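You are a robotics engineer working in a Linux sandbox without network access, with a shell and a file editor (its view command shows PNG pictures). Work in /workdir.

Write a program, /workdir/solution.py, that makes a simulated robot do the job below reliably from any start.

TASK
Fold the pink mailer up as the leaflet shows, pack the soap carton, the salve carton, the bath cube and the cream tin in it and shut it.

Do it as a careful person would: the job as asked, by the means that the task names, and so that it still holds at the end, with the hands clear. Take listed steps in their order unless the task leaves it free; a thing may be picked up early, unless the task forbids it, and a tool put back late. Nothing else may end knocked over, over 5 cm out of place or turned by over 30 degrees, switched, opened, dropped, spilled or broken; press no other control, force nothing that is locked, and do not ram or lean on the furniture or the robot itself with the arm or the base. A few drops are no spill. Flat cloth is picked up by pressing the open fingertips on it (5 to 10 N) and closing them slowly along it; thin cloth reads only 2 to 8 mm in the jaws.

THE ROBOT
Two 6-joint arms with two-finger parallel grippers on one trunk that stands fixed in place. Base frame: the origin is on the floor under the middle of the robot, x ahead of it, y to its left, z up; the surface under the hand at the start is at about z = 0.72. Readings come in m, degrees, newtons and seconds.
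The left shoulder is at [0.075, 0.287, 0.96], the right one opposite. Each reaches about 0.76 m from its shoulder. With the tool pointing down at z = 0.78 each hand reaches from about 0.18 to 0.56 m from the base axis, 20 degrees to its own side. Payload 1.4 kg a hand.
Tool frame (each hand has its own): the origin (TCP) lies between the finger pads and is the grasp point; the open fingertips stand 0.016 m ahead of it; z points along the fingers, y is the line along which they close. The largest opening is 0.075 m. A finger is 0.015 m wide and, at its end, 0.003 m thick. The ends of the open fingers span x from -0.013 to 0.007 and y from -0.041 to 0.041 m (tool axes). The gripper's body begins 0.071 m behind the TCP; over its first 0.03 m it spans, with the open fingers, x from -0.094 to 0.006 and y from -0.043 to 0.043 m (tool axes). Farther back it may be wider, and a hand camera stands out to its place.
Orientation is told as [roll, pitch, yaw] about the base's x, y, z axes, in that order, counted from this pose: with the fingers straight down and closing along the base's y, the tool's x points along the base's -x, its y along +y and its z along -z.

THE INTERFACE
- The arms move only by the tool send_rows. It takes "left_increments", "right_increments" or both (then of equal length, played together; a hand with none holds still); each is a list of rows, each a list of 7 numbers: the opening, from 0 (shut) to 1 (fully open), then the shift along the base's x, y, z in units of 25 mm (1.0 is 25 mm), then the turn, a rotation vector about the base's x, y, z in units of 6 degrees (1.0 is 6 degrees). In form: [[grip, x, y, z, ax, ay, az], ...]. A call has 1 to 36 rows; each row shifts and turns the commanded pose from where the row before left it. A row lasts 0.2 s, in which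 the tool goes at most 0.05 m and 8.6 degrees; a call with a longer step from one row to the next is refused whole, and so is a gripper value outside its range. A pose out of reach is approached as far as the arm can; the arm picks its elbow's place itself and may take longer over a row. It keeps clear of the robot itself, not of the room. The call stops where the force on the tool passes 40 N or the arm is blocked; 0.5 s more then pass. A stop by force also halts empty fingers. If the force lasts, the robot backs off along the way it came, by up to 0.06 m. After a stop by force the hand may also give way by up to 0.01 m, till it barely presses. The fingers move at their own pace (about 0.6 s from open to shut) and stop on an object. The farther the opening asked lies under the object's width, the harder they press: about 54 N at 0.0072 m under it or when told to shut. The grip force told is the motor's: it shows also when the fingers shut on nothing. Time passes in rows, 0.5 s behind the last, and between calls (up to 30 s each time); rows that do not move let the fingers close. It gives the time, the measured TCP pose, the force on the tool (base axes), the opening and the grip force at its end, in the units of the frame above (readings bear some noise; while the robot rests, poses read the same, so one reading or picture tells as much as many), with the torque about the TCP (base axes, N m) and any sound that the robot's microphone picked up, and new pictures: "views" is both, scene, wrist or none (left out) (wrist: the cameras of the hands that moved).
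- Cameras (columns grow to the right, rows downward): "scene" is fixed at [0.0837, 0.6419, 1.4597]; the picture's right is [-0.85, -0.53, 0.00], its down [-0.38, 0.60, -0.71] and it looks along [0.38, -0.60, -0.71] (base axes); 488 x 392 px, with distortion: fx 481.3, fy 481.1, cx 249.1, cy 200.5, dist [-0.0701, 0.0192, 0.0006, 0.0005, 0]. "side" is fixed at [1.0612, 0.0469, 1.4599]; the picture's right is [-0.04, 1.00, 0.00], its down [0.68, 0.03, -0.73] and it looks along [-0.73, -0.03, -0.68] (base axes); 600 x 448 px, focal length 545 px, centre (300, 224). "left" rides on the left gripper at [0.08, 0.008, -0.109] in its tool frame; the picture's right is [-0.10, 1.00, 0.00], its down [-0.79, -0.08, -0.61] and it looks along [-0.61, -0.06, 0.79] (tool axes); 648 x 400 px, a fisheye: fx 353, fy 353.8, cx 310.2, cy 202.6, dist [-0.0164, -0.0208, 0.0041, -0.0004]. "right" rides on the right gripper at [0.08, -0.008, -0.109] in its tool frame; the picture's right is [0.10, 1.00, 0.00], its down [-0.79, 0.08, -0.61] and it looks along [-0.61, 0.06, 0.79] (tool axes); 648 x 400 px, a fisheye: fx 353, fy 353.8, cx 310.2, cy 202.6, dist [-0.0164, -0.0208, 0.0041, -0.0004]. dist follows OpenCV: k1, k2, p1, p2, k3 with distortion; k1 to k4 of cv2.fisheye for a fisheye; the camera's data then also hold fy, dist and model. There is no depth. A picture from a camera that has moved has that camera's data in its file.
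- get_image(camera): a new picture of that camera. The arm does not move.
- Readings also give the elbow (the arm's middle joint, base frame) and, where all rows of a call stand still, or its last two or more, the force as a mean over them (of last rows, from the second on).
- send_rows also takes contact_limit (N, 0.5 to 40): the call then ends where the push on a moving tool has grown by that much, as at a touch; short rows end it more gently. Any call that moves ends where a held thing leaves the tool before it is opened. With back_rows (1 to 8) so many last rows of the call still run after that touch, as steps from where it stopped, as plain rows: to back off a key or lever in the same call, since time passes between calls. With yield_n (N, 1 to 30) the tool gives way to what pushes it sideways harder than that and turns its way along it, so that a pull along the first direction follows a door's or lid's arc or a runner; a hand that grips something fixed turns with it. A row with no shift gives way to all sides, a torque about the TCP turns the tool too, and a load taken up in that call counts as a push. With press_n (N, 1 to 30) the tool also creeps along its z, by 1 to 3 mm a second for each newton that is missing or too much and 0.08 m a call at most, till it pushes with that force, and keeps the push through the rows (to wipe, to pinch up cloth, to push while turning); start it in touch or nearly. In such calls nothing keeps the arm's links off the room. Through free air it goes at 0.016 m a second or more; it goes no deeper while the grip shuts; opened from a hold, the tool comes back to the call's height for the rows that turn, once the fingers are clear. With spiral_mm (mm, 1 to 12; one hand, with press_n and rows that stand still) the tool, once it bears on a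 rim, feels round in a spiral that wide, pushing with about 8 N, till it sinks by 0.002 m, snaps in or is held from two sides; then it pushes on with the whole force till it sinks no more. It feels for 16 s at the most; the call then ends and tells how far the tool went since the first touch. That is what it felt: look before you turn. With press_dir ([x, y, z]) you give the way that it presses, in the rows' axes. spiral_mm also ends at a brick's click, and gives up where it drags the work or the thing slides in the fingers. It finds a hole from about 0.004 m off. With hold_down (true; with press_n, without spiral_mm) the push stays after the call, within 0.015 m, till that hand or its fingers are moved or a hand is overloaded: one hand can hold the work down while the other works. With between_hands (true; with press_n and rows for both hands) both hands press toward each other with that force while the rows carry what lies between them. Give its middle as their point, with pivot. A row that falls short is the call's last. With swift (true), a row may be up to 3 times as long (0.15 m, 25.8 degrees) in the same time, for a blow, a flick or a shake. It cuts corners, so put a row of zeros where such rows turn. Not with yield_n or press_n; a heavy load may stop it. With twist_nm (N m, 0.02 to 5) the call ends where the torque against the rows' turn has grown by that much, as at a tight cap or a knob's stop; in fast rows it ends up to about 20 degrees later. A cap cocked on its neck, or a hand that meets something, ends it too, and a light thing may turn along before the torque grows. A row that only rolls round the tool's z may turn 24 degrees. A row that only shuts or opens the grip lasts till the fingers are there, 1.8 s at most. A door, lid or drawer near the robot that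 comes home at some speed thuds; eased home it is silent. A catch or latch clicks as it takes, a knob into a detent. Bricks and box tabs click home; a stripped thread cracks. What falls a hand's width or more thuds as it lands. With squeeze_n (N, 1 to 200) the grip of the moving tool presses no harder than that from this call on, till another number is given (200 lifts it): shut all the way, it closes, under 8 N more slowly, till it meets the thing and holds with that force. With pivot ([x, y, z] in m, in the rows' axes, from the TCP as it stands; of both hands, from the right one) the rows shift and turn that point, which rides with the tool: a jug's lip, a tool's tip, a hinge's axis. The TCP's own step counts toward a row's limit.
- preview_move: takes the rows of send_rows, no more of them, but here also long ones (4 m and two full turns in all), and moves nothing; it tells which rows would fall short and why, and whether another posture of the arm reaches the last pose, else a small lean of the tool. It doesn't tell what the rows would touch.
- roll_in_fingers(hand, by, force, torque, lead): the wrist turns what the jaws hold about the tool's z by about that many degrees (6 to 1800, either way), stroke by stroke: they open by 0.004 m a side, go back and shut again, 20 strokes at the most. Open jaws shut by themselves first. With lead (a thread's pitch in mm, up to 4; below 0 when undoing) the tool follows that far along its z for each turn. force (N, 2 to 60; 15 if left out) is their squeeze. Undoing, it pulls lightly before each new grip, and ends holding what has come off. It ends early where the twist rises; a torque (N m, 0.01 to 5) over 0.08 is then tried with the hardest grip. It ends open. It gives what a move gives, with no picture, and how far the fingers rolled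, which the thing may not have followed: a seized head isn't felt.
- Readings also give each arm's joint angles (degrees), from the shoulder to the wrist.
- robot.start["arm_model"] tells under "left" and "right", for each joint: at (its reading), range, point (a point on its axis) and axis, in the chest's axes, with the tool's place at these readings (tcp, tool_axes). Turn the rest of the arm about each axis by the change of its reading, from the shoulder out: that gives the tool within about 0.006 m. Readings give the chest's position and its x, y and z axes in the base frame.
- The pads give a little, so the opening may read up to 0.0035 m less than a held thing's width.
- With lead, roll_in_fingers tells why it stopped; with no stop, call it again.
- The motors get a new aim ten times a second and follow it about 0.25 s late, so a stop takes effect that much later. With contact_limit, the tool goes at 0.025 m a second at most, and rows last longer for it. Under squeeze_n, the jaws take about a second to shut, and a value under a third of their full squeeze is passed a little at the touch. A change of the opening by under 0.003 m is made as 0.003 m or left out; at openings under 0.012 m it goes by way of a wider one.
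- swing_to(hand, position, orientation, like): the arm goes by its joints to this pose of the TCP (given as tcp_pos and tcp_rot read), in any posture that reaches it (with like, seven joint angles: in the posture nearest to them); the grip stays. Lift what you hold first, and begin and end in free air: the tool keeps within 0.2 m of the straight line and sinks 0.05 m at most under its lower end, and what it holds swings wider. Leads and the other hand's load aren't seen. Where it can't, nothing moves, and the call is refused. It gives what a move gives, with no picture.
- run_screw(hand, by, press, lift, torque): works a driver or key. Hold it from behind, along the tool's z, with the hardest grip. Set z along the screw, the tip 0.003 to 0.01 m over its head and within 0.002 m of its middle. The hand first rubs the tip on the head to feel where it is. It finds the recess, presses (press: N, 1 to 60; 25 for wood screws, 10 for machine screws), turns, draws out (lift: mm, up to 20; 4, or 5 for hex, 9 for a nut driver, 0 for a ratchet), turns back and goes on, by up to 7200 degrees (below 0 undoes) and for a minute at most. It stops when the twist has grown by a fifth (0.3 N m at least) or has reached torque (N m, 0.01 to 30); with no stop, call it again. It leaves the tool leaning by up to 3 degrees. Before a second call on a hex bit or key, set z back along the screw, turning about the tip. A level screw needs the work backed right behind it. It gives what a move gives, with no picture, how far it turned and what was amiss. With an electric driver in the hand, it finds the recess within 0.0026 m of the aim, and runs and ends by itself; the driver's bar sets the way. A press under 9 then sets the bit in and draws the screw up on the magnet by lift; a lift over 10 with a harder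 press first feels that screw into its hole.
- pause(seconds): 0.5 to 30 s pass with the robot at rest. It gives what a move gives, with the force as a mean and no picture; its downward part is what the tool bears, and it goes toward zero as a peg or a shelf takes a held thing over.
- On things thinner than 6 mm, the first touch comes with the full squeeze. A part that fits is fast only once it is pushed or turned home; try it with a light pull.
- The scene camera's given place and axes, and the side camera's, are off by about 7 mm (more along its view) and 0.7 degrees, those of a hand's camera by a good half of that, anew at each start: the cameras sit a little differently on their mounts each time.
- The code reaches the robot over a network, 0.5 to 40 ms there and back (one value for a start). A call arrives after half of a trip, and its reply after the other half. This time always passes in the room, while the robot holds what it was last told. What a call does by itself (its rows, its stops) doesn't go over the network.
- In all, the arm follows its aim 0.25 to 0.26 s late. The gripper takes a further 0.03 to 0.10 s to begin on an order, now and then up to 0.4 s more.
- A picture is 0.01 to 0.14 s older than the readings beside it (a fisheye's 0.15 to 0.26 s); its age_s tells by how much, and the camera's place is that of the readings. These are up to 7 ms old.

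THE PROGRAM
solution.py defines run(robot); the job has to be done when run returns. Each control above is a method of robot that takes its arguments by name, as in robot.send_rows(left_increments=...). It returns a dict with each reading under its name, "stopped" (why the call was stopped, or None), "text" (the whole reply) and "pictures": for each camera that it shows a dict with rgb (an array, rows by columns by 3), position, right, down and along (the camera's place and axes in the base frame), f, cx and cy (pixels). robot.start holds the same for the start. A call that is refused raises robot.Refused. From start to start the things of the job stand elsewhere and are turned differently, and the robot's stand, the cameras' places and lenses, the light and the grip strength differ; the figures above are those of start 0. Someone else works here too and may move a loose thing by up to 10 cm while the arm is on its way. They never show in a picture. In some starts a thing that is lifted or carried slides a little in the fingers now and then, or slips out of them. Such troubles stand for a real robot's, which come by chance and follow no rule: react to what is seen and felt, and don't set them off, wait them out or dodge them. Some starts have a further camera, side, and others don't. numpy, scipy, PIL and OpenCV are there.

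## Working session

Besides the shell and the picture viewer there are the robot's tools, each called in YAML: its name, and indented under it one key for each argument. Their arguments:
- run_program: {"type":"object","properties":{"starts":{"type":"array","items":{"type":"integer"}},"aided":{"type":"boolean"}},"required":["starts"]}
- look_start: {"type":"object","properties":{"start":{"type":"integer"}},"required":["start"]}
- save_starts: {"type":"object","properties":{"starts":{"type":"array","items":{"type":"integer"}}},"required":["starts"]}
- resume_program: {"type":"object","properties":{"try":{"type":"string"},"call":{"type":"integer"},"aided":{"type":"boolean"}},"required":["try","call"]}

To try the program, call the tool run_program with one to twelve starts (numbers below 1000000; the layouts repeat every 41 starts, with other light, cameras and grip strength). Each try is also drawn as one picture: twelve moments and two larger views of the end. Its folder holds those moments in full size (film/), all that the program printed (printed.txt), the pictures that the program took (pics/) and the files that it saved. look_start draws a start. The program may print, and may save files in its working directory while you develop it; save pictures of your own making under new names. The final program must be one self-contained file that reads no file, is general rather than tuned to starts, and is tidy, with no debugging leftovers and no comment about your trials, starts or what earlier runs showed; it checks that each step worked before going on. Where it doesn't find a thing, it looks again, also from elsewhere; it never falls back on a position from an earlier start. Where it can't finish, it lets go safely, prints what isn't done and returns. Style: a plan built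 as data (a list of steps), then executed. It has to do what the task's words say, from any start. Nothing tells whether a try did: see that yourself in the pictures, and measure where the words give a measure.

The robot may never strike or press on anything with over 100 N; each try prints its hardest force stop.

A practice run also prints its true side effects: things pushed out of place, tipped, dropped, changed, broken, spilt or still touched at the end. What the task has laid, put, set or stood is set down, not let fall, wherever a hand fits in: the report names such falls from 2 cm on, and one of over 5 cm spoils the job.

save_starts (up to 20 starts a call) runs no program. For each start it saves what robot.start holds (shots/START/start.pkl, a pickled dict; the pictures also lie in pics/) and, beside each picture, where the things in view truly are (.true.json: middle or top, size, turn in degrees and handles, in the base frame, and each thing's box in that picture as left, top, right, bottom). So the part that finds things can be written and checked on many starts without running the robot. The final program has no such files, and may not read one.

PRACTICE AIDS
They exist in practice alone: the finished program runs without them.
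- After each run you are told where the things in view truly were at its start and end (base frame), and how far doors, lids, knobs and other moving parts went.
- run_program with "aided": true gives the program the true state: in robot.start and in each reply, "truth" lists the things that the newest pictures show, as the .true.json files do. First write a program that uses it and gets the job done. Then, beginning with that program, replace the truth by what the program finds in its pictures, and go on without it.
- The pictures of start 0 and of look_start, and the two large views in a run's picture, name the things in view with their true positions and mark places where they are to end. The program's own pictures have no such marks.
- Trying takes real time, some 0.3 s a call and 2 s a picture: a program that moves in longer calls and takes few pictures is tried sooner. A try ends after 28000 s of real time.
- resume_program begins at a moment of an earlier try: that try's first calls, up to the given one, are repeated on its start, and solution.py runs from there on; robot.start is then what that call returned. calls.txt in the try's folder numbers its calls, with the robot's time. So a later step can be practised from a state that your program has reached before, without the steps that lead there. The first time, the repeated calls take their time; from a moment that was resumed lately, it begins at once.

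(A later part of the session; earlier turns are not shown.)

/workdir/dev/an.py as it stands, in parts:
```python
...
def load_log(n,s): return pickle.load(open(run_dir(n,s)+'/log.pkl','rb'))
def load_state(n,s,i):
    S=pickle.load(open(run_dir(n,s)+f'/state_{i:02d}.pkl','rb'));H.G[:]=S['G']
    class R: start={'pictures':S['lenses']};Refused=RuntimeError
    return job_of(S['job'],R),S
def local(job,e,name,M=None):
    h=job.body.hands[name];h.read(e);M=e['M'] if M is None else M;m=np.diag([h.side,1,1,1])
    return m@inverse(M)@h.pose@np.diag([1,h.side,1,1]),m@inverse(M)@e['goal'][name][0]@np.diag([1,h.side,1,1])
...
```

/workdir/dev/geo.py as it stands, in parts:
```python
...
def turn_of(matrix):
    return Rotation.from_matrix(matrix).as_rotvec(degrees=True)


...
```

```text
truly, parts that move: pink mailer front wall turns from 90 (shut) to 0 (open) degrees: 0 at the start, 0 to 140.2 on the way, 81.6 at the end; pink mailer right front ear turns from 90 (shut) to 0 (open) degrees: -0 at the start, -1.2 to 0.3 on the way, -1.2 at the end; pink mailer left front ear turns from 90 (shut) to 0 (open) degrees: -0 at the start, -35 to 59.7 on the way, -6.9 at the end; pink mailer left outer wall turns from 90 (shut) to 0 (open) degrees: -0 at the start, -0 to 0.9 on the way, 0 at the end; pink mailer left wall top turns from 90 (shut) to 0 (open) degrees: 0 at the start, 0 to 0.2 on the way, 0.2 at the end; pink mailer left inner wall turns from 90 (shut) to 0 (open) degrees: 0 at the start, 0 to 0 on the way, -0 at the end; pink mailer right outer wall turns from 90 (shut) to 0 (open) degrees: -0 at the start, -0 to 0.3 on the way, -0 at the end; pink mailer right wall top turns from 90 (shut) to 0 (open) degrees: 0 at the start, 0 to 0.2 on the way, 0.2 at the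 end
fold the left ears in: the right hand cannot reach [ 523. -195.   52.]
fold the left ears in: the right hand cannot reach [ 524. -195.   52.]
STOPPED could not fold the left ears in
end [2] call 269 t 505 real 965 cpu 64 pics 133

start 21: the program ran to its end; ended at 1160 s after 817 calls; force stops 0; side effects: parcel lid is still touched; parcel flap is still touched; picture: runs/119_start21/film.png
truly, at the start (base frame, m): pink mailer middle [0.355, 0.126, 0.721], turned -77.0 degrees; soap carton middle [0.339, 0.471, 0.73], turned -81.0 degrees; pink mailer inside top [0.359, 0.127, 0.723], turned -77.0 degrees; salve carton middle [0.296, -0.173, 0.73], turned -111.0 degrees; bath cube middle [0.405, 0.453, 0.731], turned -88.0 degrees; cream tin middle [0.433, -0.211, 0.729], turned -101.0 degrees; pink mailer right front ear middle [0.303, -0.008, 0.721], turned to -0.0 degrees (shut 90.0, open 0.0); pink mailer right wall top middle [0.392, -0.029, 0.721], turned to 0.0 degrees (shut 90.0, open 0.0); pink mailer right outer wall middle [0.385, 0.002, 0.721], turned to -0.0 degrees (shut 90.0, open 0.0); pink mailer right inner wall middle [0.4, -0.06, 0.721], turned to 0.0 degrees (shut 90.0, open 0.0); pink mailer front wall middle [0.275, 0.107, 0.721], turned to 0.0 degrees (shut 90.0, open 0.0); pink mailer right back ear middle [0.462, 0.03, 0.721], turned to 0.0 degrees (shut 90.0, open 0.0); pink mailer left inner wall middle [0.311, 0.313, 0.721], turned to 0.0 degrees (shut 90.0, open 0.0); pink mailer back wall middle [0.436, 0.145, 0.721], turned to -0.0 degrees (shut 90.0, open 0.0); pink mailer left wall top middle [0.318, 0.282, 0.721], turned to 0.0 degrees (shut 90.0, open 0.0); pink mailer left front ear middle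 [0.249, 0.223, 0.721], turned to -0.0 degrees (shut 90.0, open 0.0)
truly, at the end (base frame, m): pink mailer middle [0.307, -0.227, 0.771], turned -104.0 degrees; soap carton middle [0.308, -0.237, 0.779], turned 161.0 degrees; salve carton middle [0.298, -0.264, 0.765], turned 161.0 degrees; bath cube middle [0.314, -0.3, 0.752], turned -109.0 degrees; cream tin middle [0.271, -0.285, 0.75], turned 151.0 degrees; pink mailer tuck flap middle [0.316, -0.302, 0.914], turned to 102.7 degrees (shut 90.0, open 0.0); pink mailer lid middle [0.345, -0.288, 0.872], turned to -1.7 degrees (shut 90.0, open 0.0); pink mailer right lid wing middle [0.307, -0.355, 0.836], turned to 103.1 degrees (shut 90.0, open 0.0); pink mailer left outer wall middle [0.324, -0.153, 0.841], turned to 89.5 degrees (shut 90.0, open 0.0); pink mailer left wall top middle [0.319, -0.168, 0.865], turned to 94.3 degrees (shut 90.0, open 0.0); pink mailer left inner wall middle [0.323, -0.16, 0.837], turned to 85.0 degrees (shut 90.0, open 0.0); pink mailer left lid wing middle [0.343, -0.212, 0.909], turned to 103.1 degrees (shut 90.0, open 0.0); pink mailer right wall top middle [0.278, -0.334, 0.782], turned to 81.5 degrees (shut 90.0, open 0.0); pink mailer back wall middle [0.355, -0.253, 0.799], turned to 89.5 degrees (shut 90.0, open 0.0); pink mailer right inner wall middle [0.283, -0.32, 0.758], turned to 98.1 degrees (shut 90.0, open 0.0); pink mailer right outer wall middle [0.281, -0.325, 0.754], turned to 89.6 degrees (shut 90.0, open 0.0)
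truly, parts that move: pink mailer right front ear turns from 90 (shut) to 0 (open) degrees: -0 at the start, -35.8 to 158.6 on the way, 89.5 at the end; pink mailer right wall top turns from 90 (shut) to 0 (open) degrees: 0 at the start, -0.4 to 81.6 on the way, 81.5 at the end; pink mailer right outer wall turns from 90 (shut) to 0 (open) degrees: -0 at the start, -0.1 to 90.4 on the way, 89.6 at the end; pink mailer right inner wall turns from 90 (shut) to 0 (open) degrees: 0 at the start, 0 to 111.3 on the way, 98.1 at the end; pink mailer front wall turns from 90 (shut) to 0 (open) degrees: 0 at the start, 0 to 139.3 on the way, 90.6 at the end; pink mailer right back ear turns from 90 (shut) to 0 (open) degrees: 0 at the start, -1.2 to 155.2 on the way, 89.5 at the end; pink mailer left inner wall turns from 90 (shut) to 0 (open) degrees: 0 at the start, 0 to 106.9 on the way, 85 at the end; pink mailer back wall turns from 90 (shut) to 0 (open) degrees: -0 at the start, -0 to 138.3 on the way, 89.5 at the end
shut the lid: the mailer is not seen well
shut the lid: there is no place for the right hand to watch from
STOPPED could not shut the lid
end [12] call 817 t 1160 real 2641 cpu 98 pics 455

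start 30: the program ran to its end; ended at 1309 s after 912 calls; force stops 0; side effects: none; picture: runs/119_start30/film.png
truly, at the start (base frame, m): pink mailer middle [0.328, -0.077, 0.721], turned -56.0 degrees; soap carton middle [0.317, 0.258, 0.73], turned -96.0 degrees; pink mailer inside top [0.331, -0.075, 0.723], turned -56.0 degrees; salve carton middle [0.295, -0.348, 0.73], turned -77.0 degrees; bath cube middle [0.414, 0.289, 0.731], turned -82.0 degrees; cream tin middle [0.402, -0.334, 0.729], turned -90.0 degrees; pink mailer right front ear middle [0.327, -0.221, 0.721], turned to -0.0 degrees (shut 90.0, open 0.0); pink mailer right outer wall middle [0.399, -0.183, 0.721], turned to -0.0 degrees (shut 90.0, open 0.0); pink mailer right wall top middle [0.417, -0.21, 0.721], turned to 0.0 degrees (shut 90.0, open 0.0); pink mailer right inner wall middle [0.435, -0.236, 0.721], turned to 0.0 degrees (shut 90.0, open 0.0); pink mailer front wall middle [0.259, -0.124, 0.721], turned to 0.0 degrees (shut 90.0, open 0.0); pink mailer left back ear middle [0.329, 0.067, 0.721], turned to 0.0 degrees (shut 90.0, open 0.0); pink mailer right back ear middle [0.462, -0.13, 0.721], turned to 0.0 degrees (shut 90.0, open 0.0); pink mailer left lid wing middle [0.403, 0.105, 0.721], turned to 0.0 degrees (shut 90.0, open 0.0); pink mailer left wall top middle [0.238, 0.055, 0.721], turned to -0.0 degrees (shut 90.0, open 0.0); pink mailer left inner wall middle [0.22, 0.081, 0.721], turned to 0.0 degrees (shut 90.0, open 0.0)
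truly, at the end (base frame, m): pink mailer middle [0.447, -0.021, 0.721], turned -86.0 degrees; soap carton middle [0.443, 0.024, 0.733], turned 2.0 degrees; pink mailer front wall middle [0.392, -0.024, 0.75], turned to 89.1 degrees (shut 90.0, open 0.0); pink mailer tuck flap middle [0.396, -0.024, 0.768], turned to 97.4 degrees (shut 90.0, open 0.0); pink mailer right inner wall middle [0.453, -0.112, 0.752], turned to 94.4 degrees (shut 90.0, open 0.0); pink mailer right outer wall middle [0.453, -0.119, 0.751], turned to 89.6 degrees (shut 90.0, open 0.0); pink mailer right wall top middle [0.453, -0.116, 0.78], turned to 85.5 degrees (shut 90.0, open 0.0); pink mailer left wall top middle [0.44, 0.074, 0.779], turned to 94.5 degrees (shut 90.0, open 0.0); pink mailer lid middle [0.447, -0.021, 0.787], turned to 80.8 degrees (shut 90.0, open 0.0); pink mailer left front ear middle [0.41, 0.072, 0.749], turned to 89.5 degrees (shut 90.0, open 0.0); pink mailer left lid wing middle [0.439, 0.061, 0.766], turned to 103.1 degrees (shut 90.0, open 0.0); pink mailer left outer wall middle [0.44, 0.078, 0.751], turned to 89.5 degrees (shut 90.0, open 0.0); pink mailer left inner wall middle [0.441, 0.07, 0.75], turned to 84.8 degrees (shut 90.0, open 0.0); pink mailer back wall middle [0.5, -0.017, 0.751], turned to 91.3 degrees (shut 90.0, open 0.0); mailer leaflet middle [0.77, -0.03, 0.853], turned -90.0 degrees
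truly, parts that move: pink mailer right front ear turns from 90 (shut) to 0 (open) degrees: -0 at the start, -1.2 to 161.2 on the way, 89.5 at the end; pink mailer right outer wall turns from 90 (shut) to 0 (open) degrees: -0 at the start, -0.1 to 90.5 on the way, 89.6 at the end; pink mailer right wall top turns from 90 (shut) to 0 (open) degrees: 0 at the start, -0.5 to 98.5 on the way, 85.5 at the end; pink mailer right inner wall turns from 90 (shut) to 0 (open) degrees: 0 at the start, 0 to 113.9 on the way, 94.4 at the end; pink mailer front wall turns from 90 (shut) to 0 (open) degrees: 0 at the start, 0 to 139 on the way, 89.1 at the end; pink mailer left back ear turns from 90 (shut) to 0 (open) degrees: 0 at the start, -28.9 to 155.6 on the way, 89.5 at the end; pink mailer right back ear turns from 90 (shut) to 0 (open) degrees: 0 at the start, -1.2 to 154.6 on the way, 89.5 at the end; pink mailer left lid wing turns from 90 (shut) to 0 (open) degrees: 0 at the start, -1.4 to 172 on the way, 103.1 at the end
fold the right side wall: the tabs do not click
shut the lid: the lid is at 82 degrees
shut the lid: the right hand cannot reach [322. -89.  39.]
STOPPED could not shut the lid
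end [12] call 912 t 1309 real 2879 cpu 95 pics 495

start 33: the program ran to its end; ended at 1153 s after 781 calls; force stops 0; side effects: none; picture: runs/119_start33/film.png
truly, at the start (base frame, m): pink mailer middle [0.369, 0.064, 0.721], turned -101.0 degrees; soap carton middle [0.339, 0.364, 0.73], turned -107.0 degrees; pink mailer inside top [0.373, 0.063, 0.723], turned -101.0 degrees; salve carton middle [0.331, -0.264, 0.73], turned -58.0 degrees; bath cube middle [0.42, 0.33, 0.731], turned -90.0 degrees; cream tin middle [0.405, -0.28, 0.729], turned -81.0 degrees; pink mailer right wall top middle [0.338, -0.093, 0.721], turned to 0.0 degrees (shut 90.0, open 0.0); pink mailer right inner wall middle [0.332, -0.124, 0.721], turned to 0.0 degrees (shut 90.0, open 0.0); pink mailer right outer wall middle [0.344, -0.061, 0.721], turned to -0.0 degrees (shut 90.0, open 0.0); pink mailer left front ear middle [0.312, 0.196, 0.721], turned to -0.0 degrees (shut 90.0, open 0.0); pink mailer left outer wall middle [0.394, 0.189, 0.721], turned to -0.0 degrees (shut 90.0, open 0.0); pink mailer left wall top middle [0.4, 0.221, 0.721], turned to 0.0 degrees (shut 90.0, open 0.0); pink mailer right front ear middle [0.266, -0.037, 0.721], turned to -0.0 degrees (shut 90.0, open 0.0); pink mailer left inner wall middle [0.406, 0.252, 0.721], turned to 0.0 degrees (shut 90.0, open 0.0); pink mailer right back ear middle [0.426, -0.068, 0.721], turned to 0.0 degrees (shut 90.0, open 0.0); pink mailer front wall middle [0.288, 0.08, 0.721], turned to 0.0 degrees (shut 90.0, open 0.0)
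truly, at the end (base frame, m): pink mailer middle [0.402, -0.031, 0.721], turned -90.0 degrees; pink mailer right wall top middle [0.401, -0.126, 0.779], turned to 92.9 degrees (shut 90.0, open 0.0); pink mailer left wall top middle [0.402, 0.064, 0.779], turned to 94.6 degrees (shut 90.0, open 0.0); pink mailer left outer wall middle [0.402, 0.068, 0.751], turned to 89.5 degrees (shut 90.0, open 0.0); pink mailer right outer wall middle [0.401, -0.129, 0.751], turned to 89.5 degrees (shut 90.0, open 0.0); pink mailer right inner wall middle [0.401, -0.122, 0.751], turned to 86.4 degrees (shut 90.0, open 0.0); pink mailer left inner wall middle [0.402, 0.061, 0.75], turned to 84.7 degrees (shut 90.0, open 0.0); pink mailer right lid wing middle [0.402, -0.113, 0.756], turned to 103.2 degrees (shut 90.0, open 0.0); pink mailer left lid wing middle [0.403, 0.051, 0.757], turned to 103.2 degrees (shut 90.0, open 0.0); pink mailer lid middle [0.402, -0.031, 0.777], turned to 91.4 degrees (shut 90.0, open 0.0); pink mailer front wall middle [0.347, -0.03, 0.75], turned to 89.3 degrees (shut 90.0, open 0.0); pink mailer back wall middle [0.455, -0.031, 0.751], turned to 91.1 degrees (shut 90.0, open 0.0); mailer leaflet middle [0.77, 0.02, 0.853], turned -90.0 degrees
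truly, parts that move: pink mailer right wall top turns from 90 (shut) to 0 (open) degrees: 0 at the start, -1.3 to 95.4 on the way, 92.9 at the end; pink mailer right inner wall turns from 90 (shut) to 0 (open) degrees: 0 at the start, 0 to 109.9 on the way, 86.4 at the end; pink mailer right outer wall turns from 90 (shut) to 0 (open) degrees: -0 at the start, -0.1 to 90.4 on the way, 89.5 at the end; pink mailer left front ear turns from 90 (shut) to 0 (open) degrees: -0 at the start, -1.2 to 161.4 on the way, 89.5 at the end; pink mailer left outer wall turns from 90 (shut) to 0 (open) degrees: -0 at the start, -0.1 to 90.4 on the way, 89.5 at the end; pink mailer left wall top turns from 90 (shut) to 0 (open) degrees: 0 at the start, -0.4 to 103 on the way, 94.6 at the end; pink mailer right front ear turns from 90 (shut) to 0 (open) degrees: -0 at the start, -35 to 158.3 on the way, 89.5 at the end; pink mailer left inner wall turns from 90 (shut) to 0 (open) degrees: 0 at the start, 0 to 107.1 on the way, 84.7 at the end
end [13] call 781 t 1153 real 2557 cpu 106 pics 430

start 37: the program ran to its end; ended at 1206 s after 844 calls; force stops 0; side effects: none; picture: runs/119_start37/film.png
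truly, at the start (base frame, m): pink mailer middle [0.366, -0.018, 0.721], turned -85.0 degrees; soap carton middle [0.311, 0.261, 0.73], turned -88.0 degrees; pink mailer inside top [0.37, -0.017, 0.723], turned -85.0 degrees; salve carton middle [0.319, -0.34, 0.73], turned -75.0 degrees; bath cube middle [0.396, 0.298, 0.731], turned -88.0 degrees; cream tin middle [0.391, -0.326, 0.729], turned -92.0 degrees; pink mailer left outer wall middle [0.354, 0.109, 0.721], turned to -0.0 degrees (shut 90.0, open 0.0); pink mailer left wall top middle [0.351, 0.141, 0.721], turned to 0.0 degrees (shut 90.0, open 0.0); pink mailer left front ear middle [0.274, 0.092, 0.721], turned to -0.0 degrees (shut 90.0, open 0.0); pink mailer right inner wall middle [0.384, -0.209, 0.721], turned to 0.0 degrees (shut 90.0, open 0.0); pink mailer right wall top middle [0.381, -0.177, 0.721], turned to 0.0 degrees (shut 90.0, open 0.0); pink mailer left inner wall middle [0.348, 0.173, 0.721], turned to 0.0 degrees (shut 90.0, open 0.0); pink mailer right front ear middle [0.296, -0.144, 0.721], turned to -0.0 degrees (shut 90.0, open 0.0); pink mailer right outer wall middle [0.378, -0.145, 0.721], turned to -0.0 degrees (shut 90.0, open 0.0); pink mailer left back ear middle [0.436, 0.108, 0.721], turned to 0.0 degrees (shut 90.0, open 0.0); pink mailer front wall middle [0.284, -0.026, 0.721], turned to 0.0 degrees (shut 90.0, open 0.0)
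truly, at the end (base frame, m): pink mailer middle [0.466, -0.014, 0.721], turned -93.0 degrees; pink mailer left wall top middle [0.471, 0.081, 0.779], turned to 94.2 degrees (shut 90.0, open 0.0); pink mailer right wall top middle [0.46, -0.109, 0.779], turned to 92.3 degrees (shut 90.0, open 0.0); pink mailer left outer wall middle [0.471, 0.085, 0.751], turned to 89.5 degrees (shut 90.0, open 0.0); pink mailer right outer wall middle [0.46, -0.112, 0.751], turned to 89.5 degrees (shut 90.0, open 0.0); pink mailer left inner wall middle [0.471, 0.077, 0.751], turned to 85.1 degrees (shut 90.0, open 0.0); pink mailer left lid wing middle [0.471, 0.068, 0.757], turned to 103.1 degrees (shut 90.0, open 0.0); pink mailer right inner wall middle [0.461, -0.105, 0.751], turned to 87.0 degrees (shut 90.0, open 0.0); pink mailer right lid wing middle [0.462, -0.096, 0.757], turned to 103.1 degrees (shut 90.0, open 0.0); pink mailer lid middle [0.466, -0.014, 0.778], turned to 90.9 degrees (shut 90.0, open 0.0); pink mailer back wall middle [0.519, -0.017, 0.751], turned to 91.2 degrees (shut 90.0, open 0.0); pink mailer front wall middle [0.411, -0.011, 0.75], turned to 89.2 degrees (shut 90.0, open 0.0); mailer leaflet middle [0.77, -0.03, 0.853], turned -90.0 degrees; small towel middle [0.837, 0.435, 0.742], its own corners [[0.807, 0.433, 0.723], [0.721, 0.371, 0.751], [0.768, 0.396, 0.779], [0.925, 0.563, 0.728]], 26% lying open
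truly, parts that move: pink mailer left outer wall turns from 90 (shut) to 0 (open) degrees: -0 at the start, -0.1 to 90.4 on the way, 89.5 at the end; pink mailer left wall top turns from 90 (shut) to 0 (open) degrees: 0 at the start, -0.5 to 99.3 on the way, 94.2 at the end; pink mailer left front ear turns from 90 (shut) to 0 (open) degrees: -0 at the start, -35.8 to 156.7 on the way, 89.5 at the end; pink mailer right inner wall turns from 90 (shut) to 0 (open) degrees: 0 at the start, 0 to 112.2 on the way, 87 at the end; pink mailer right wall top turns from 90 (shut) to 0 (open) degrees: 0 at the start, -0.5 to 98.9 on the way, 92.3 at the end; pink mailer left inner wall turns from 90 (shut) to 0 (open) degrees: 0 at the start, 0 to 109.6 on the way, 85.1 at the end; pink mailer right front ear turns from 90 (shut) to 0 (open) degrees: -0 at the start, -1.2 to 165.7 on the way, 89.5 at the end; pink mailer right outer wall turns from 90 (shut) to 0 (open) degrees: -0 at the start, -0.1 to 90.4 on the way, 89.5 at the end
shut the lid: the lid is at 82 degrees
shut the lid: the left hand cannot reach [324. 112.  39.]
STOPPED could not shut the lid
end [12] call 844 t 1206 real 2687 cpu 89 pics 464
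```

```bash
cd /workdir; for s in 13 9 12 0 21 30 33 37; do echo "=== $s"; sed -n '/^\[6\]/,/^\[7\]/p' runs/119_start$s/out.txt | grep -v ' look [lr] ' | sed 's/fold_side:[0-9]*.//; s/; the commanded.*//' | cut -c1-165 | head -20; done
```

```text
=== 13
[6] call 335 t 634 real 1269: fold the right side wall (right)
    367 gather:200 12/12 l [73.  -1.7 46.2] w 25.8 RFear 88 Rinner 18 Rtop 71 Router 80 front 76 RBear 89 back 68 LFear 82 LBear 75 Linner 13
    371 gather:200 4/4 l [72.8 -1.6 49.3] w 33.1
    375 roll_in:260 7/7 r [86.9 26.9 45. ] w 34.7 RFear 90 Rinner 30 Rtop 88 Router 89
    379 roll_in:264 6/6 r [85.  28.4 38.2] w 31.2 Rinner 48
    383 gather:200 3/3 l [73.5 -1.4 46.1] w 25.3 Rinner 41 Rtop 96
   !! 390 press_tabs:289 heard: click, click
  400 look lr at [424. -21. -92.] moved [-1.   0.7 -0.2] ERR [ 0.2 -0.2  0.5] Router 88(90) | RFear 89~89 Rinner 85~90 Rtop 94~90 front 87~90 RBear 90~91 back 88~89
[7] call 400 t 750 real 1519: fold the left side wall (left)
=== 9
[6] call 278 t 552 real 1092: fold the right side wall (right)
    310 gather:200 12/12 l [74.3  0.6 46.5] w 26.2 BOX [-0.  2. -0.] LFear 82 Linner 14 RFear 88 front 75 LBear 77 Router 83 Rtop 64 Rinner 15 back 68 RBear 89
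    314 gather:200 4/4 l [74.1  0.7 49.7] w 33.4
    318 roll_in:260 7/7 r [85.  27.2 46.6] w 35.7 RFear 93 Router 90 Rtop 80 Rinner 34
    322 roll_in:264 6/6 r [82.5 27.8 40.7] w 31.9 N 2 Rtop 83 Rinner 50
    326 gather:200 3/3 l [75.   0.5 46.4] w 26.2 RFear 90 Rtop 92 Rinner 40
   !! 336 press_tabs:289 stopped: stopped in row 6 (right hand): the held thing left the tool
   !! 341 press_tabs:289 stopped: stopped in row 11 (right hand): the force on the tool passed its limit at 46 N (the readin
   !! 341 press_tabs:289 heard: click, click
fold the right side wall: a move was stopped: stopped in row 11 (right hand): the force on the tool passed its limit at 46 N (the readings are from after the stop)
   !! 350 carry_out:343 stopped: stopped in row 3 (right hand): the force on the tool passed its limit at 40 N (the reading
  357 look lr at [ 291. -112.  -64.] moved [-124.3  -92.3   29.9] ERR [-98.   73.8  18. ] tilt 29 Router 26(89) Rinner -4(119) | LFear 69~86 RFear 89~87 front 84~89 
fold the right side wall: the mailer is not seen well
   !! 359 carry_out:343 stopped: stopped in row 9 (right hand): the held thing left the tool
STOPPED could not fold the right side wall
end [6] call 362 t 704 real 1445 cpu 66 pics 156
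=== 12
[6] call 342 t 644 real 1268: fold the right side wall (right)
    374 gather:200 12/12 l [74.7 -1.4 45.6] w 26.0 front 75 Rinner 17 Rtop 70 Router 78 RBear 89 LFear 79 RFear 88 back 68 LBear 72 Linner 19
    378 gather:200 4/4 l [74.6 -1.2 48.9] w 33.7
    382 roll_in:260 7/7 r [87.  24.  49.2] w 34.4 Rinner 28 Rtop 81 Router 88 RFear 100
    386 roll_in:264 6/6 r [84.  25.9 41.3] w 30.5 Rinner 38 Rtop 94 Router 90 RFear 90
    390 gather:200 3/3 l [75.7 -1.2 45.6] w 26.3 Rinner 35 Rtop 97
   !! 396 press_tabs:288 heard: click, click
  407 look lr at [416. -28. -95.] moved [-2.5 -7.1 -0.5] ERR [-0.4  0.1  0.3] Router 89(90) | front 90~92 Rinner 87~90 Rtop 93~90 RBear 90~87 LFear 68~87 RFear 90~73
[7] call 407 t 759 real 1519: fold the left side wall (left)
=== 0
[6] call 292 t 562 real 1075: fold the right side wall (right)
    324 gather:200 11/11 l [74.8  0.1 45.2] w 25.7 RBear 89 Router 84 Rtop 72 Rinner 6 back 69 RFear 89 front 76 LFear 80 LBear 73 Linner 14
    328 gather:200 4/4 l [74.4 -0.1 48.4] w 33.8
    332 roll_in:260 7/7 r [86.3 25.9 45. ] w 34.8 Router 90 Rtop 98 Rinner 19
    336 roll_in:264 6/6 r [84.5 26.9 39.2] w 31.2 N 2 Rinner 37
    340 gather:200 3/3 l [75.  -0.  45.5] w 26.2
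   !! 346 press_tabs:288 heard: click, click
  357 look lr at [411. -24. -94.] moved [-2.5 -0.3 -0.6] ERR [-1.2 -0.2  0.8] Router 89(90) | RBear 90~92 Rtop 95~90 Rinner 85~90 back 88~88 front 90~92
[7] call 357 t 682 real 1334: fold the left side wall (left)
=== 21
[6] call 280 t 560 real 1107: fold the right side wall (right)
    312 gather:200 11/11 l [73.1  1.7 48.1] w 26.8 RFear 87 Rtop 68 Router 80 Rinner 18 front 75 RBear 89 Linner 14 back 68 LFear 82 Rwing -3 LBear 76
    316 gather:200 4/4 l [72.7  1.9 50.5] w 33.4
    320 roll_in:260 7/7 r [84.7 24.1 48. ] w 35.2 RFear 96 Rtop 74 Router 90 Rinner 34
    324 roll_in:264 6/6 r [82.8 27.2 40.8] w 32.1 N 2 Rtop 70 Rinner 62
    328 gather:200 3/3 l [73.3  1.5 47.9] w 26.4 RFear 92 Rtop 79 Rinner 54
   !! 335 press_tabs:289 heard: click, click
  346 look lr at [419. -12. -92.] moved [-1.9 -2.9 -0.8] ERR [ 0.1 -0.2 -0.7] Router 85(90) | RFear 90~87 Rtop 81~90 Rinner 98~90 front 88~89 RBear 90~88 back 91~90 
[7] call 346 t 680 real 1379: fold the left side wall (left)
=== 30
[6] call 299 t 586 real 1157: fold the right side wall (right)
    331 gather:200 12/12 l [73.6 -3.9 44.8] w 26.7 RFear 89 Router 78 Rtop 64 Rinner 18 front 75 LBear 76 RBear 88 Linner 13 back 68 LFear 78
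    335 gather:200 4/4 l [73.5 -4.1 48.1] w 33.3
    339 roll_in:260 7/7 r [85.5 24.8 46. ] w 35.1 Router 90 Rtop 91 Rinner 24
    343 roll_in:264 6/6 r [83.9 24.9 38. ] w 31.8 Rtop 94 Rinner 43
    347 gather:200 3/3 l [74.2 -4.5 45. ] w 26.7
fold the right side wall: the tabs do not click
  375 look lr at [417. -89. -96.] moved [ -8.8 -70.2  -3.3] ERR [-0.8  1.1 -0.4] Router 90(90) | RFear 90~88 Rtop 75~60 Rinner 104~35 front 86~88 LBear 62~92 RBear 8
  375 drag [426. -20. -93.]
  385 look lr at [428. -26. -93.] moved [3.2 0.5 0.1] ERR [-0.6  0.  -0.6]
  390 look lr at [426. -22. -93.] moved [ 0.  -1.5 -0.1] ERR [-0.6  0.3 -0.5]
  399 look lr at [424. -22. -93.] moved [-1.9  0.5  0.3] ERR [ 0.5  0.8 -0.2]
  403 look lr at [424. -23. -93.] moved [-0.1 -1.  -0. ] ERR [ 0.4 -0.2 -0.3] Router 90(90) Rinner 44(103)
    410 gather:200 10/10 l [ 72.1 -14.8  49.8] w 26.7 BOX [0. 8. 0.] Rtop 76 Rinner 103 front 91 LBear 62 back 85 LFear 53
   !! 417 press_tabs:289 heard: click, click
  427 look lr at [432. -27. -92.] moved [ 8.2 -4.4  0.5] ERR [ 0.2 -0.7  0.1] Router 90(90) | Rtop 84~90 Rinner 96~90 front 91~93 back 88~87 LFear 58~87
[7] call 427 t 822 real 1668: fold the left side wall (left)
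=== 33
[6] call 281 t 556 real 1109: fold the right side wall (right)
    313 gather:200 12/12 l [71.2  1.8 48.3] w 26.4 Rtop 66 Rinner 18 Router 79 LFear 83 RFear 88 Linner 14 RBear 89 front 77 Rwing -3 back 68 LBear 78
    317 gather:200 4/4 l [70.8  1.9 51.1] w 33.8
    321 roll_in:260 7/7 r [87.3 28.  46.7] w 35.2 Rtop 81 Rinner 36 Router 89 RFear 92
    325 roll_in:264 7/7 r [84.2 29.5 40.7] w 31.9 Rinner 56 RFear 94
    329 gather:200 3/3 l [71.2  1.9 48.1] w 25.6 Rtop 89 Rinner 46 RFear 89
   !! 336 press_tabs:289 heard: click, click
  346 look lr at [410. -23. -92.] moved [ 0.6 -3.  -0.6] ERR [ 1.5  0.2 -0.5] Router 88(90) | Rtop 94~90 Rinner 85~90 RFear 90~88 RBear 90~89 front 88~90 back 91~92
[7] call 346 t 676 real 1378: fold the left side wall (left)
=== 37
[6] call 292 t 589 real 1175: fold the right side wall (right)
    324 gather:200 12/12 l [71.4  1.5 46.6] w 26.4 LFear 79 Rinner 18 Rtop 72 Linner 14 RFear 87 Router 80 LBear 78 front 75 RBear 89 Rwing -3 back 68
    328 gather:200 4/4 l [71.2  1.6 49.2] w 32.9
    332 roll_in:260 7/7 r [86.4 26.8 46.9] w 34.7 Rinner 39 RFear 98 Router 90
    336 roll_in:264 6/6 r [84.4 28.6 40.2] w 31.1 Rinner 65 RFear 95
    340 gather:200 3/3 l [72.7  1.  46.5] w 26.8 Rinner 55 Rtop 80 RFear 93
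   !! 347 press_tabs:289 heard: click, click
  358 look lr at [419. -28. -93.] moved [-0.1 -4.  -1. ] ERR [ 0.1 -1.5 -0.5] Router 88(90) | Rinner 86~90 Rtop 94~90 LBear 75~91 front 88~89 RBear 90~88 back 91~90
[7] call 358 t 709 real 1439: fold the left side wall (left)
```

```bash
cd /workdir/dev; cat > /tmp/t.py <<'E'
from an import *
for s in (13,9,12,0,21,30,33,37):
    job,S=load_state(119,s,6);print('==',s)
    for e in load_log(119,s):
        if e['call']=='send_rows' and ('squeeze' in e['where'] or 'press_tabs' in e['where']) and 'right_increments' in e['args']:
            p,g=local(job,e,'right');pl,gl=local(job,e,'left')
            print(e['n'],e['where'].split('/')[-1][-3:],p[:3,3],(p-g)[:3,3],turn_of(p[:3,:3]@g[:3,:3].T).round(),'w',round(e['right_grip_width']*1000,1),'F',np.array(e['right_contact_force']).round(),'L',pl[:2,3].round(),str(e.get('heard') or '')[:12],'STOP' if e['stopped'] else '')
E
python3 - < /tmp/t.py | awk 'BEGIN{n=0} /^==/{n=0} {n++; if(n<=14) print}'; sed -n 276,296p folds.py
```

```text
== 13
387 271 [83.6 30.3 18.5] [-0.4  4.3  2.5] [ 1.  0. -0.] w 33.8 F [-1. -3.  4.] L [73. -1.]  
388 272 [95.4 31.3 20.3] [0.4 5.3 4.3] [ 1. -2.  1.] w 9.1 F [3. 4. 0.] L [73. -2.]  
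389 288 [100.8  30.3  18.3] [3.4 4.3 2. ] [ 1. -1. -1.] w 13.1 F [-2.  3.  3.] L [73. -2.]  
390 289 [102.5  23.4   6.4] [ 5.1 -2.6 -4.9] [-0. -1. -1.] w 12.8 F [-2.  5. 25.] L [73. -2.] click, click 
391 295 [97.7 24.   7.4] [-1.1 -2.  -4.1] [-0.  1.  0.] w 15.7 F [ 0.  3. 19.] L [73. -2.]  
392 296 [96.8 28.1 16. ] [ 1.4  2.1 -0. ] [ 0. -0.  0.] w 25.6 F [ 2.  1. -1.] L [73. -2.]  
393 297 [95.6  3.3 80.5] [0.2 2.3 0.5] [1. 0. 0.] w 25.6 F [ 2.  1. -2.] L [73. -2.]  
== 9
330 271 [82.4 30.4 21.4] [-1.6  4.4  5.4] [ 1.  0. -1.] w 33.1 F [-3. -6.  7.] L [75.  0.]  
331 272 [93.6 32.5 23.6] [-1.4  6.5  7.6] [ 1. -3.  1.] w 8.7 F [ 4.  4. -0.] L [74.  0.]  
332 288 [99.8 30.1 19.8] [4.2 4.1 3.4] [ 1. -1. -1.] w 12.9 F [1. 3. 2.] L [74.  0.]  
333 289 [103.2  22.8   8.9] [ 7.6 -3.2 -2.4] [-1. -2. -1.] w 12.9 F [-2.  3. 24.] L [74.  0.]  
334 292 [96.8 28.1 18.1] [3.2 2.1 2.1] [ 0. -1. -1.] w 8.4 F [ 0.  0. -1.] L [74.  0.]  
335 288 [109.7  24.7  14.6] [11.  -1.3 -1.7] [-0. -2. -2.] w 13.3 F [-0.  3.  2.] L [72. -1.]  
336 289 [104.1  28.5  15.7] [5.3 2.5 4.4] [ 1. -1. -2.] w 12.9 F [1. 1. 1.] L [68.  2.]  STOP
338 289 [112.9  17.8   3.5] [14.1 -8.2 -7.8] [-2. -4. -1.] w 13.3 F [-4.  4. 34.] L [71.  1.]  
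339 292 [103.3  25.3  16.9] [ 6.5 -0.7  0.9] [ 0. -1. -1.] w 8.4 F [ 1.  1. -1.] L [71.  0.]  
340 288 [112.8  23.7  15. ] [ 7.6 -2.3 -1.4] [-1. -1. -1.] w 13.3 F [ 0.  5. -0.] L [71.  0.]  
341 289 [108.8  25.4  12.3] [ 3.6 -0.6  1. ] [ 0. -1. -1.] w 12.9 F [-1.  1.  1.] L [67.  3.] click, click STOP
== 12
394 271 [83.2 28.4 21.6] [-0.8  2.4  5.6] [ 1.  0. -1.] w 34.3 F [-1. -2.  5.] L [76. -1.]  
395 272 [95.1 30.2 23.1] [0.1 4.2 7.1] [ 1. -2.  1.] w 9.0 F [4. 4. 0.] L [75. -2.]  
396 288 [104.7  27.2  20.4] [7.6 1.2 4.1] [ 1. -2. -1.] w 12.9 F [-1.  3.  3.] L [76. -2.] click, click 
397 289 [109.9  18.6   4.7] [12.8 -7.4 -6.7] [-1. -3. -1.] w 12.7 F [ 1.  4. 18.] L [76. -2.]  
398 295 [105.8  18.7   4.9] [ 7.3 -7.3 -6.5] [-1. -1. -1.] w 15.5 F [ 2.  3. 13.] L [76. -2.]  
399 296 [97.9 27.  17.8] [2.9 1.  1.8] [-0. -0. -0.] w 25.8 F [ 1.  1. -2.] L [76. -2.]  
400 297 [94.   1.6 86.2] [-1.   0.6  6.2] [ 0.  0. -0.] w 25.8 F [ 2.  1. -2.] L [76. -2.]  
== 0
344 271 [82.6 27.8 16.6] [-1.4  1.8  0.6] [ 1.  0. -1.] w 34.0 F [-2. -3.  3.] L [75. -0.]  
345 272 [93.7 29.8 19.3] [-1.3  3.8  3.3] [ 2. -2.  1.] w 9.0 F [4. 5. 1.] L [74. -1.]  
346 288 [100.8  26.5  14.8] [ 5.2  0.5 -1.5] [ 0. -1. -1.] w 13.0 F [-2.  3.  3.] L [74. -0.] click, click 
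347 289 [100.5  18.3   3.5] [ 4.9 -7.7 -7.8] [-1. -2. -0.] w 13.0 F [ 2.  5. 20.] L [74. -0.]  
348 295 [98.  19.3  5.3] [ 0.9 -6.7 -6.1] [-1. -1.  0.] w 15.8 F [ 2.  4. 16.] L [74. -0.]  
349 296 [92.6 24.1 16.1] [-1.  -1.9  0.1] [ 0.  0. -0.] w 25.7 F [ 1.  1. -3.] L [74. -0.]  
350 297 [91.7  0.4 80.9] [-2.  -0.6  0.9] [ 0.  0. -0.] w 25.7 F [ 3.  2. -2.] L [74. -0.]  
== 21
332 271 [82.7 29.  21.4] [-1.3  3.   5.4] [ 1. -0. -1.] w 31.9 F [ 0. -3.  4.] L [73.  2.]  
333 272 [95.2 31.1 23.3] [0.2 5.1 7.3] [ 1. -3.  0.] w 9.0 F [ 4.  4. -1.] L [73.  1.]  
334 288 [102.9  28.2  20. ] [5.7 2.2 3.6] [ 1. -1. -1.] w 13.0 F [-2.  2.  1.] L [73.  1.]  
335 289 [103.9  14.7   0.1] [  6.7 -11.3 -11.2] [-3. -3. -0.] w 13.0 F [ 1.  7. 18.] L [72.  2.] click, click 
336 295 [100.5  15.9   2.5] [  1.8 -10.1  -9. ] [-2. -1.  0.] w 15.6 F [ 2.  4. 14.] L [72.  1.]  
337 296 [94.9 25.1 16.2] [-0.3 -0.9  0.2] [-0. -1.  0.] w 26.0 F [ 1.  3. -3.] L [72.  1.]  
338 297 [92.3  2.3 83.8] [-2.9  1.3  3.8] [0. 0. 0.] w 26.0 F [ 2.  2. -2.] L [72.  1.]  
== 30
351 271 [81.2 26.9 18.6] [-2.8  0.9  2.6] [0. 1. 0.] w 35.1 F [-1. -3.  3.] L [74. -5.]  
352 272 [94.6 27.5 20. ] [-0.4  1.5  4. ] [ 1. -3.  1.] w 9.0 F [ 4.  5. -1.] L [73. -5.]  
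353 288 [101.7  26.9  18.7] [5.1 0.9 2.4] [ 0. -1. -1.] w 13.8 F [-2.  2.  2.] L [73. -5.]  
354 289 [106.3  21.3   8.9] [ 9.7 -4.7 -2.4] [-1. -2. -1.] w 13.8 F [-2.  2. 26.] L [73. -5.]  
355 292 [99.2 26.4 16.5] [4.5 0.4 0.5] [ 0. -0. -1.] w 8.4 F [ 1.  2. -1.] L [73. -5.]  
356 288 [116.2  22.3  14.3] [15.1 -3.7 -2. ] [-1. -3. -2.] w 13.2 F [-0.  4. -0.] L [72. -6.]  
357 289 [122.6  15.2   5.6] [ 21.5 -10.8  -5.7] [-2. -5. -2.] w 13.5 F [-4.  4. 29.] L [72. -5.]  
358 292 [109.2  24.3  16.5] [10.  -1.7  0.5] [-0. -1. -1.] w 8.4 F [ 0. -1. -0.] L [72. -6.]  
359 288 [118.4  24.   16.5] [ 7.2 -2.   0.2] [-0. -1. -1.] w 13.5 F [1. 4. 0.] L [72. -6.]  
360 289 [126.   14.7   5.4] [ 14.8 -11.3  -5.9] [-2. -3. -1.] w 13.8 F [-5.  2. 34.] L [72. -6.]  
361 292 [116.2  24.1  16.4] [ 7.  -1.9  0.4] [-0. -1. -1.] w 8.4 F [ 1. -0. -1.] L [72. -7.]  
362 288 [167.1  20.   13.9] [49.  -6.  -2.4] [-1. -8. -6.] w 15.9 F [-1. -1.  2.] L [ 87. -27.]  
363 289 [172.5  11.5   5.7] [ 54.4 -14.5  -5.6] [ -3. -10.  -5.] w 16.8 F [-3. -2. 35.] L [ 87. -27.]  
== 33
333 271 [83.4 30.9 19.2] [-0.6  4.9  3.2] [ 1.  0. -0.] w 32.9 F [-1. -2.  3.] L [71.  2.]  
334 272 [96.4 31.4 21. ] [1.4 5.4 5. ] [ 1. -3.  1.] w 9.0 F [ 3.  5. -0.] L [70.  2.]  
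335 288 [104.5  28.6  17.7] [6.1 2.6 1.3] [ 1. -1. -1.] w 13.0 F [-1.  1.  2.] L [70.  2.]  
336 289 [106.7  21.9   6. ] [ 8.3 -4.1 -5.4] [-1. -2. -1.] w 12.9 F [-2.  5. 24.] L [70.  2.] click, click 
337 295 [101.9  22.4   7. ] [ 2.  -3.6 -4.4] [-1. -0.  0.] w 15.9 F [ 0.  3. 17.] L [69.  2.]  
338 296 [97.4 26.9 15.9] [ 0.9  0.9 -0.1] [ 0. -0. -0.] w 25.8 F [ 1.  1. -3.] L [69.  1.]  
339 297 [96.5  3.2 81.7] [0.1 2.2 1.7] [ 0.  0. -0.] w 25.8 F [ 1.  0. -2.] L [69.  1.]  
== 37
344 271 [82.5 30.  19.5] [-1.5  4.   3.5] [ 1.  0. -0.] w 34.3 F [-1. -3.  4.] L [73.  1.]  
345 272 [94.9 30.2 20.1] [-0.1  4.2  4.1] [ 1. -2.  1.] w 9.1 F [5. 5. 0.] L [72.  1.]  
346 288 [103.4  28.4  16.8] [6.5 2.4 0.5] [ 1. -1. -1.] w 12.9 F [-1.  2.  3.] L [72.  1.]  
347 289 [108.4  23.2   7.2] [11.5 -2.8 -4.1] [-0. -3. -2.] w 12.7 F [-3.  2. 24.] L [71.  1.] click, click 
348 295 [101.8  23.9   7.7] [ 3.5 -2.1 -3.7] [ 0. -1. -1.] w 15.9 F [ 1.  2. 18.] L [71.  1.]  
349 296 [94.2 26.9 14.8] [-0.7  0.9 -1.2] [ 0.  0. -0.] w 25.7 F [ 1.  1. -1.] L [71.  1.]  
350 297 [93.7  1.4 79.7] [-1.2  0.4 -0.3] [0. 0. 0.] w 25.7 F [ 2.  1. -1.] L [71.  1.]  
    side.job.require(6 < side.hand.width < 11.5, 'the side wall does not close')


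def press_tabs(side, clicks):
    """Bears on the fold with the palm while one fingertip keeps the inner wall's tabs over their slots, till they click."""
    def bearing(z, down, outward, opening=13):
        rotation, tip = raked(-3), finger(opening)
        force = push((-1.7 - outward / 5, 0, -down), rotation, PALM) + push(outward * X, rotation, tip)
        return at((face, 26, z), rotation, tip), opening, force

    for down, outward in ((22, 7), (25, 9), (27, 7), (27, 11)):
        face = side.actual[0, 3] - 4.5
        side.go(bearing(16, 0, outward), wait=3, speed=4)
        side.go(bearing(12, 6, outward), bearing(11, down, outward), speed=2, wait=3)
        if side.job.body.clicks >= clicks + 2 or outward > 10:
            break
        side.go(bearing(16, 0, 4), (astride(face + 4.5, 16), 0, ()), speed=4, wait=3)
    side.job.require(side.job.body.clicks > clicks, 'the tabs do not click')
    side.expect({'outer': 90, 'top': 90, 'inner': 90})
    side.go(bearing(11, 22, 2, 16), wait=2)
    side.go(bearing(11, 2, 1, 16), (astride(face + 4.5, 16), 26, ()), speed=3)
```

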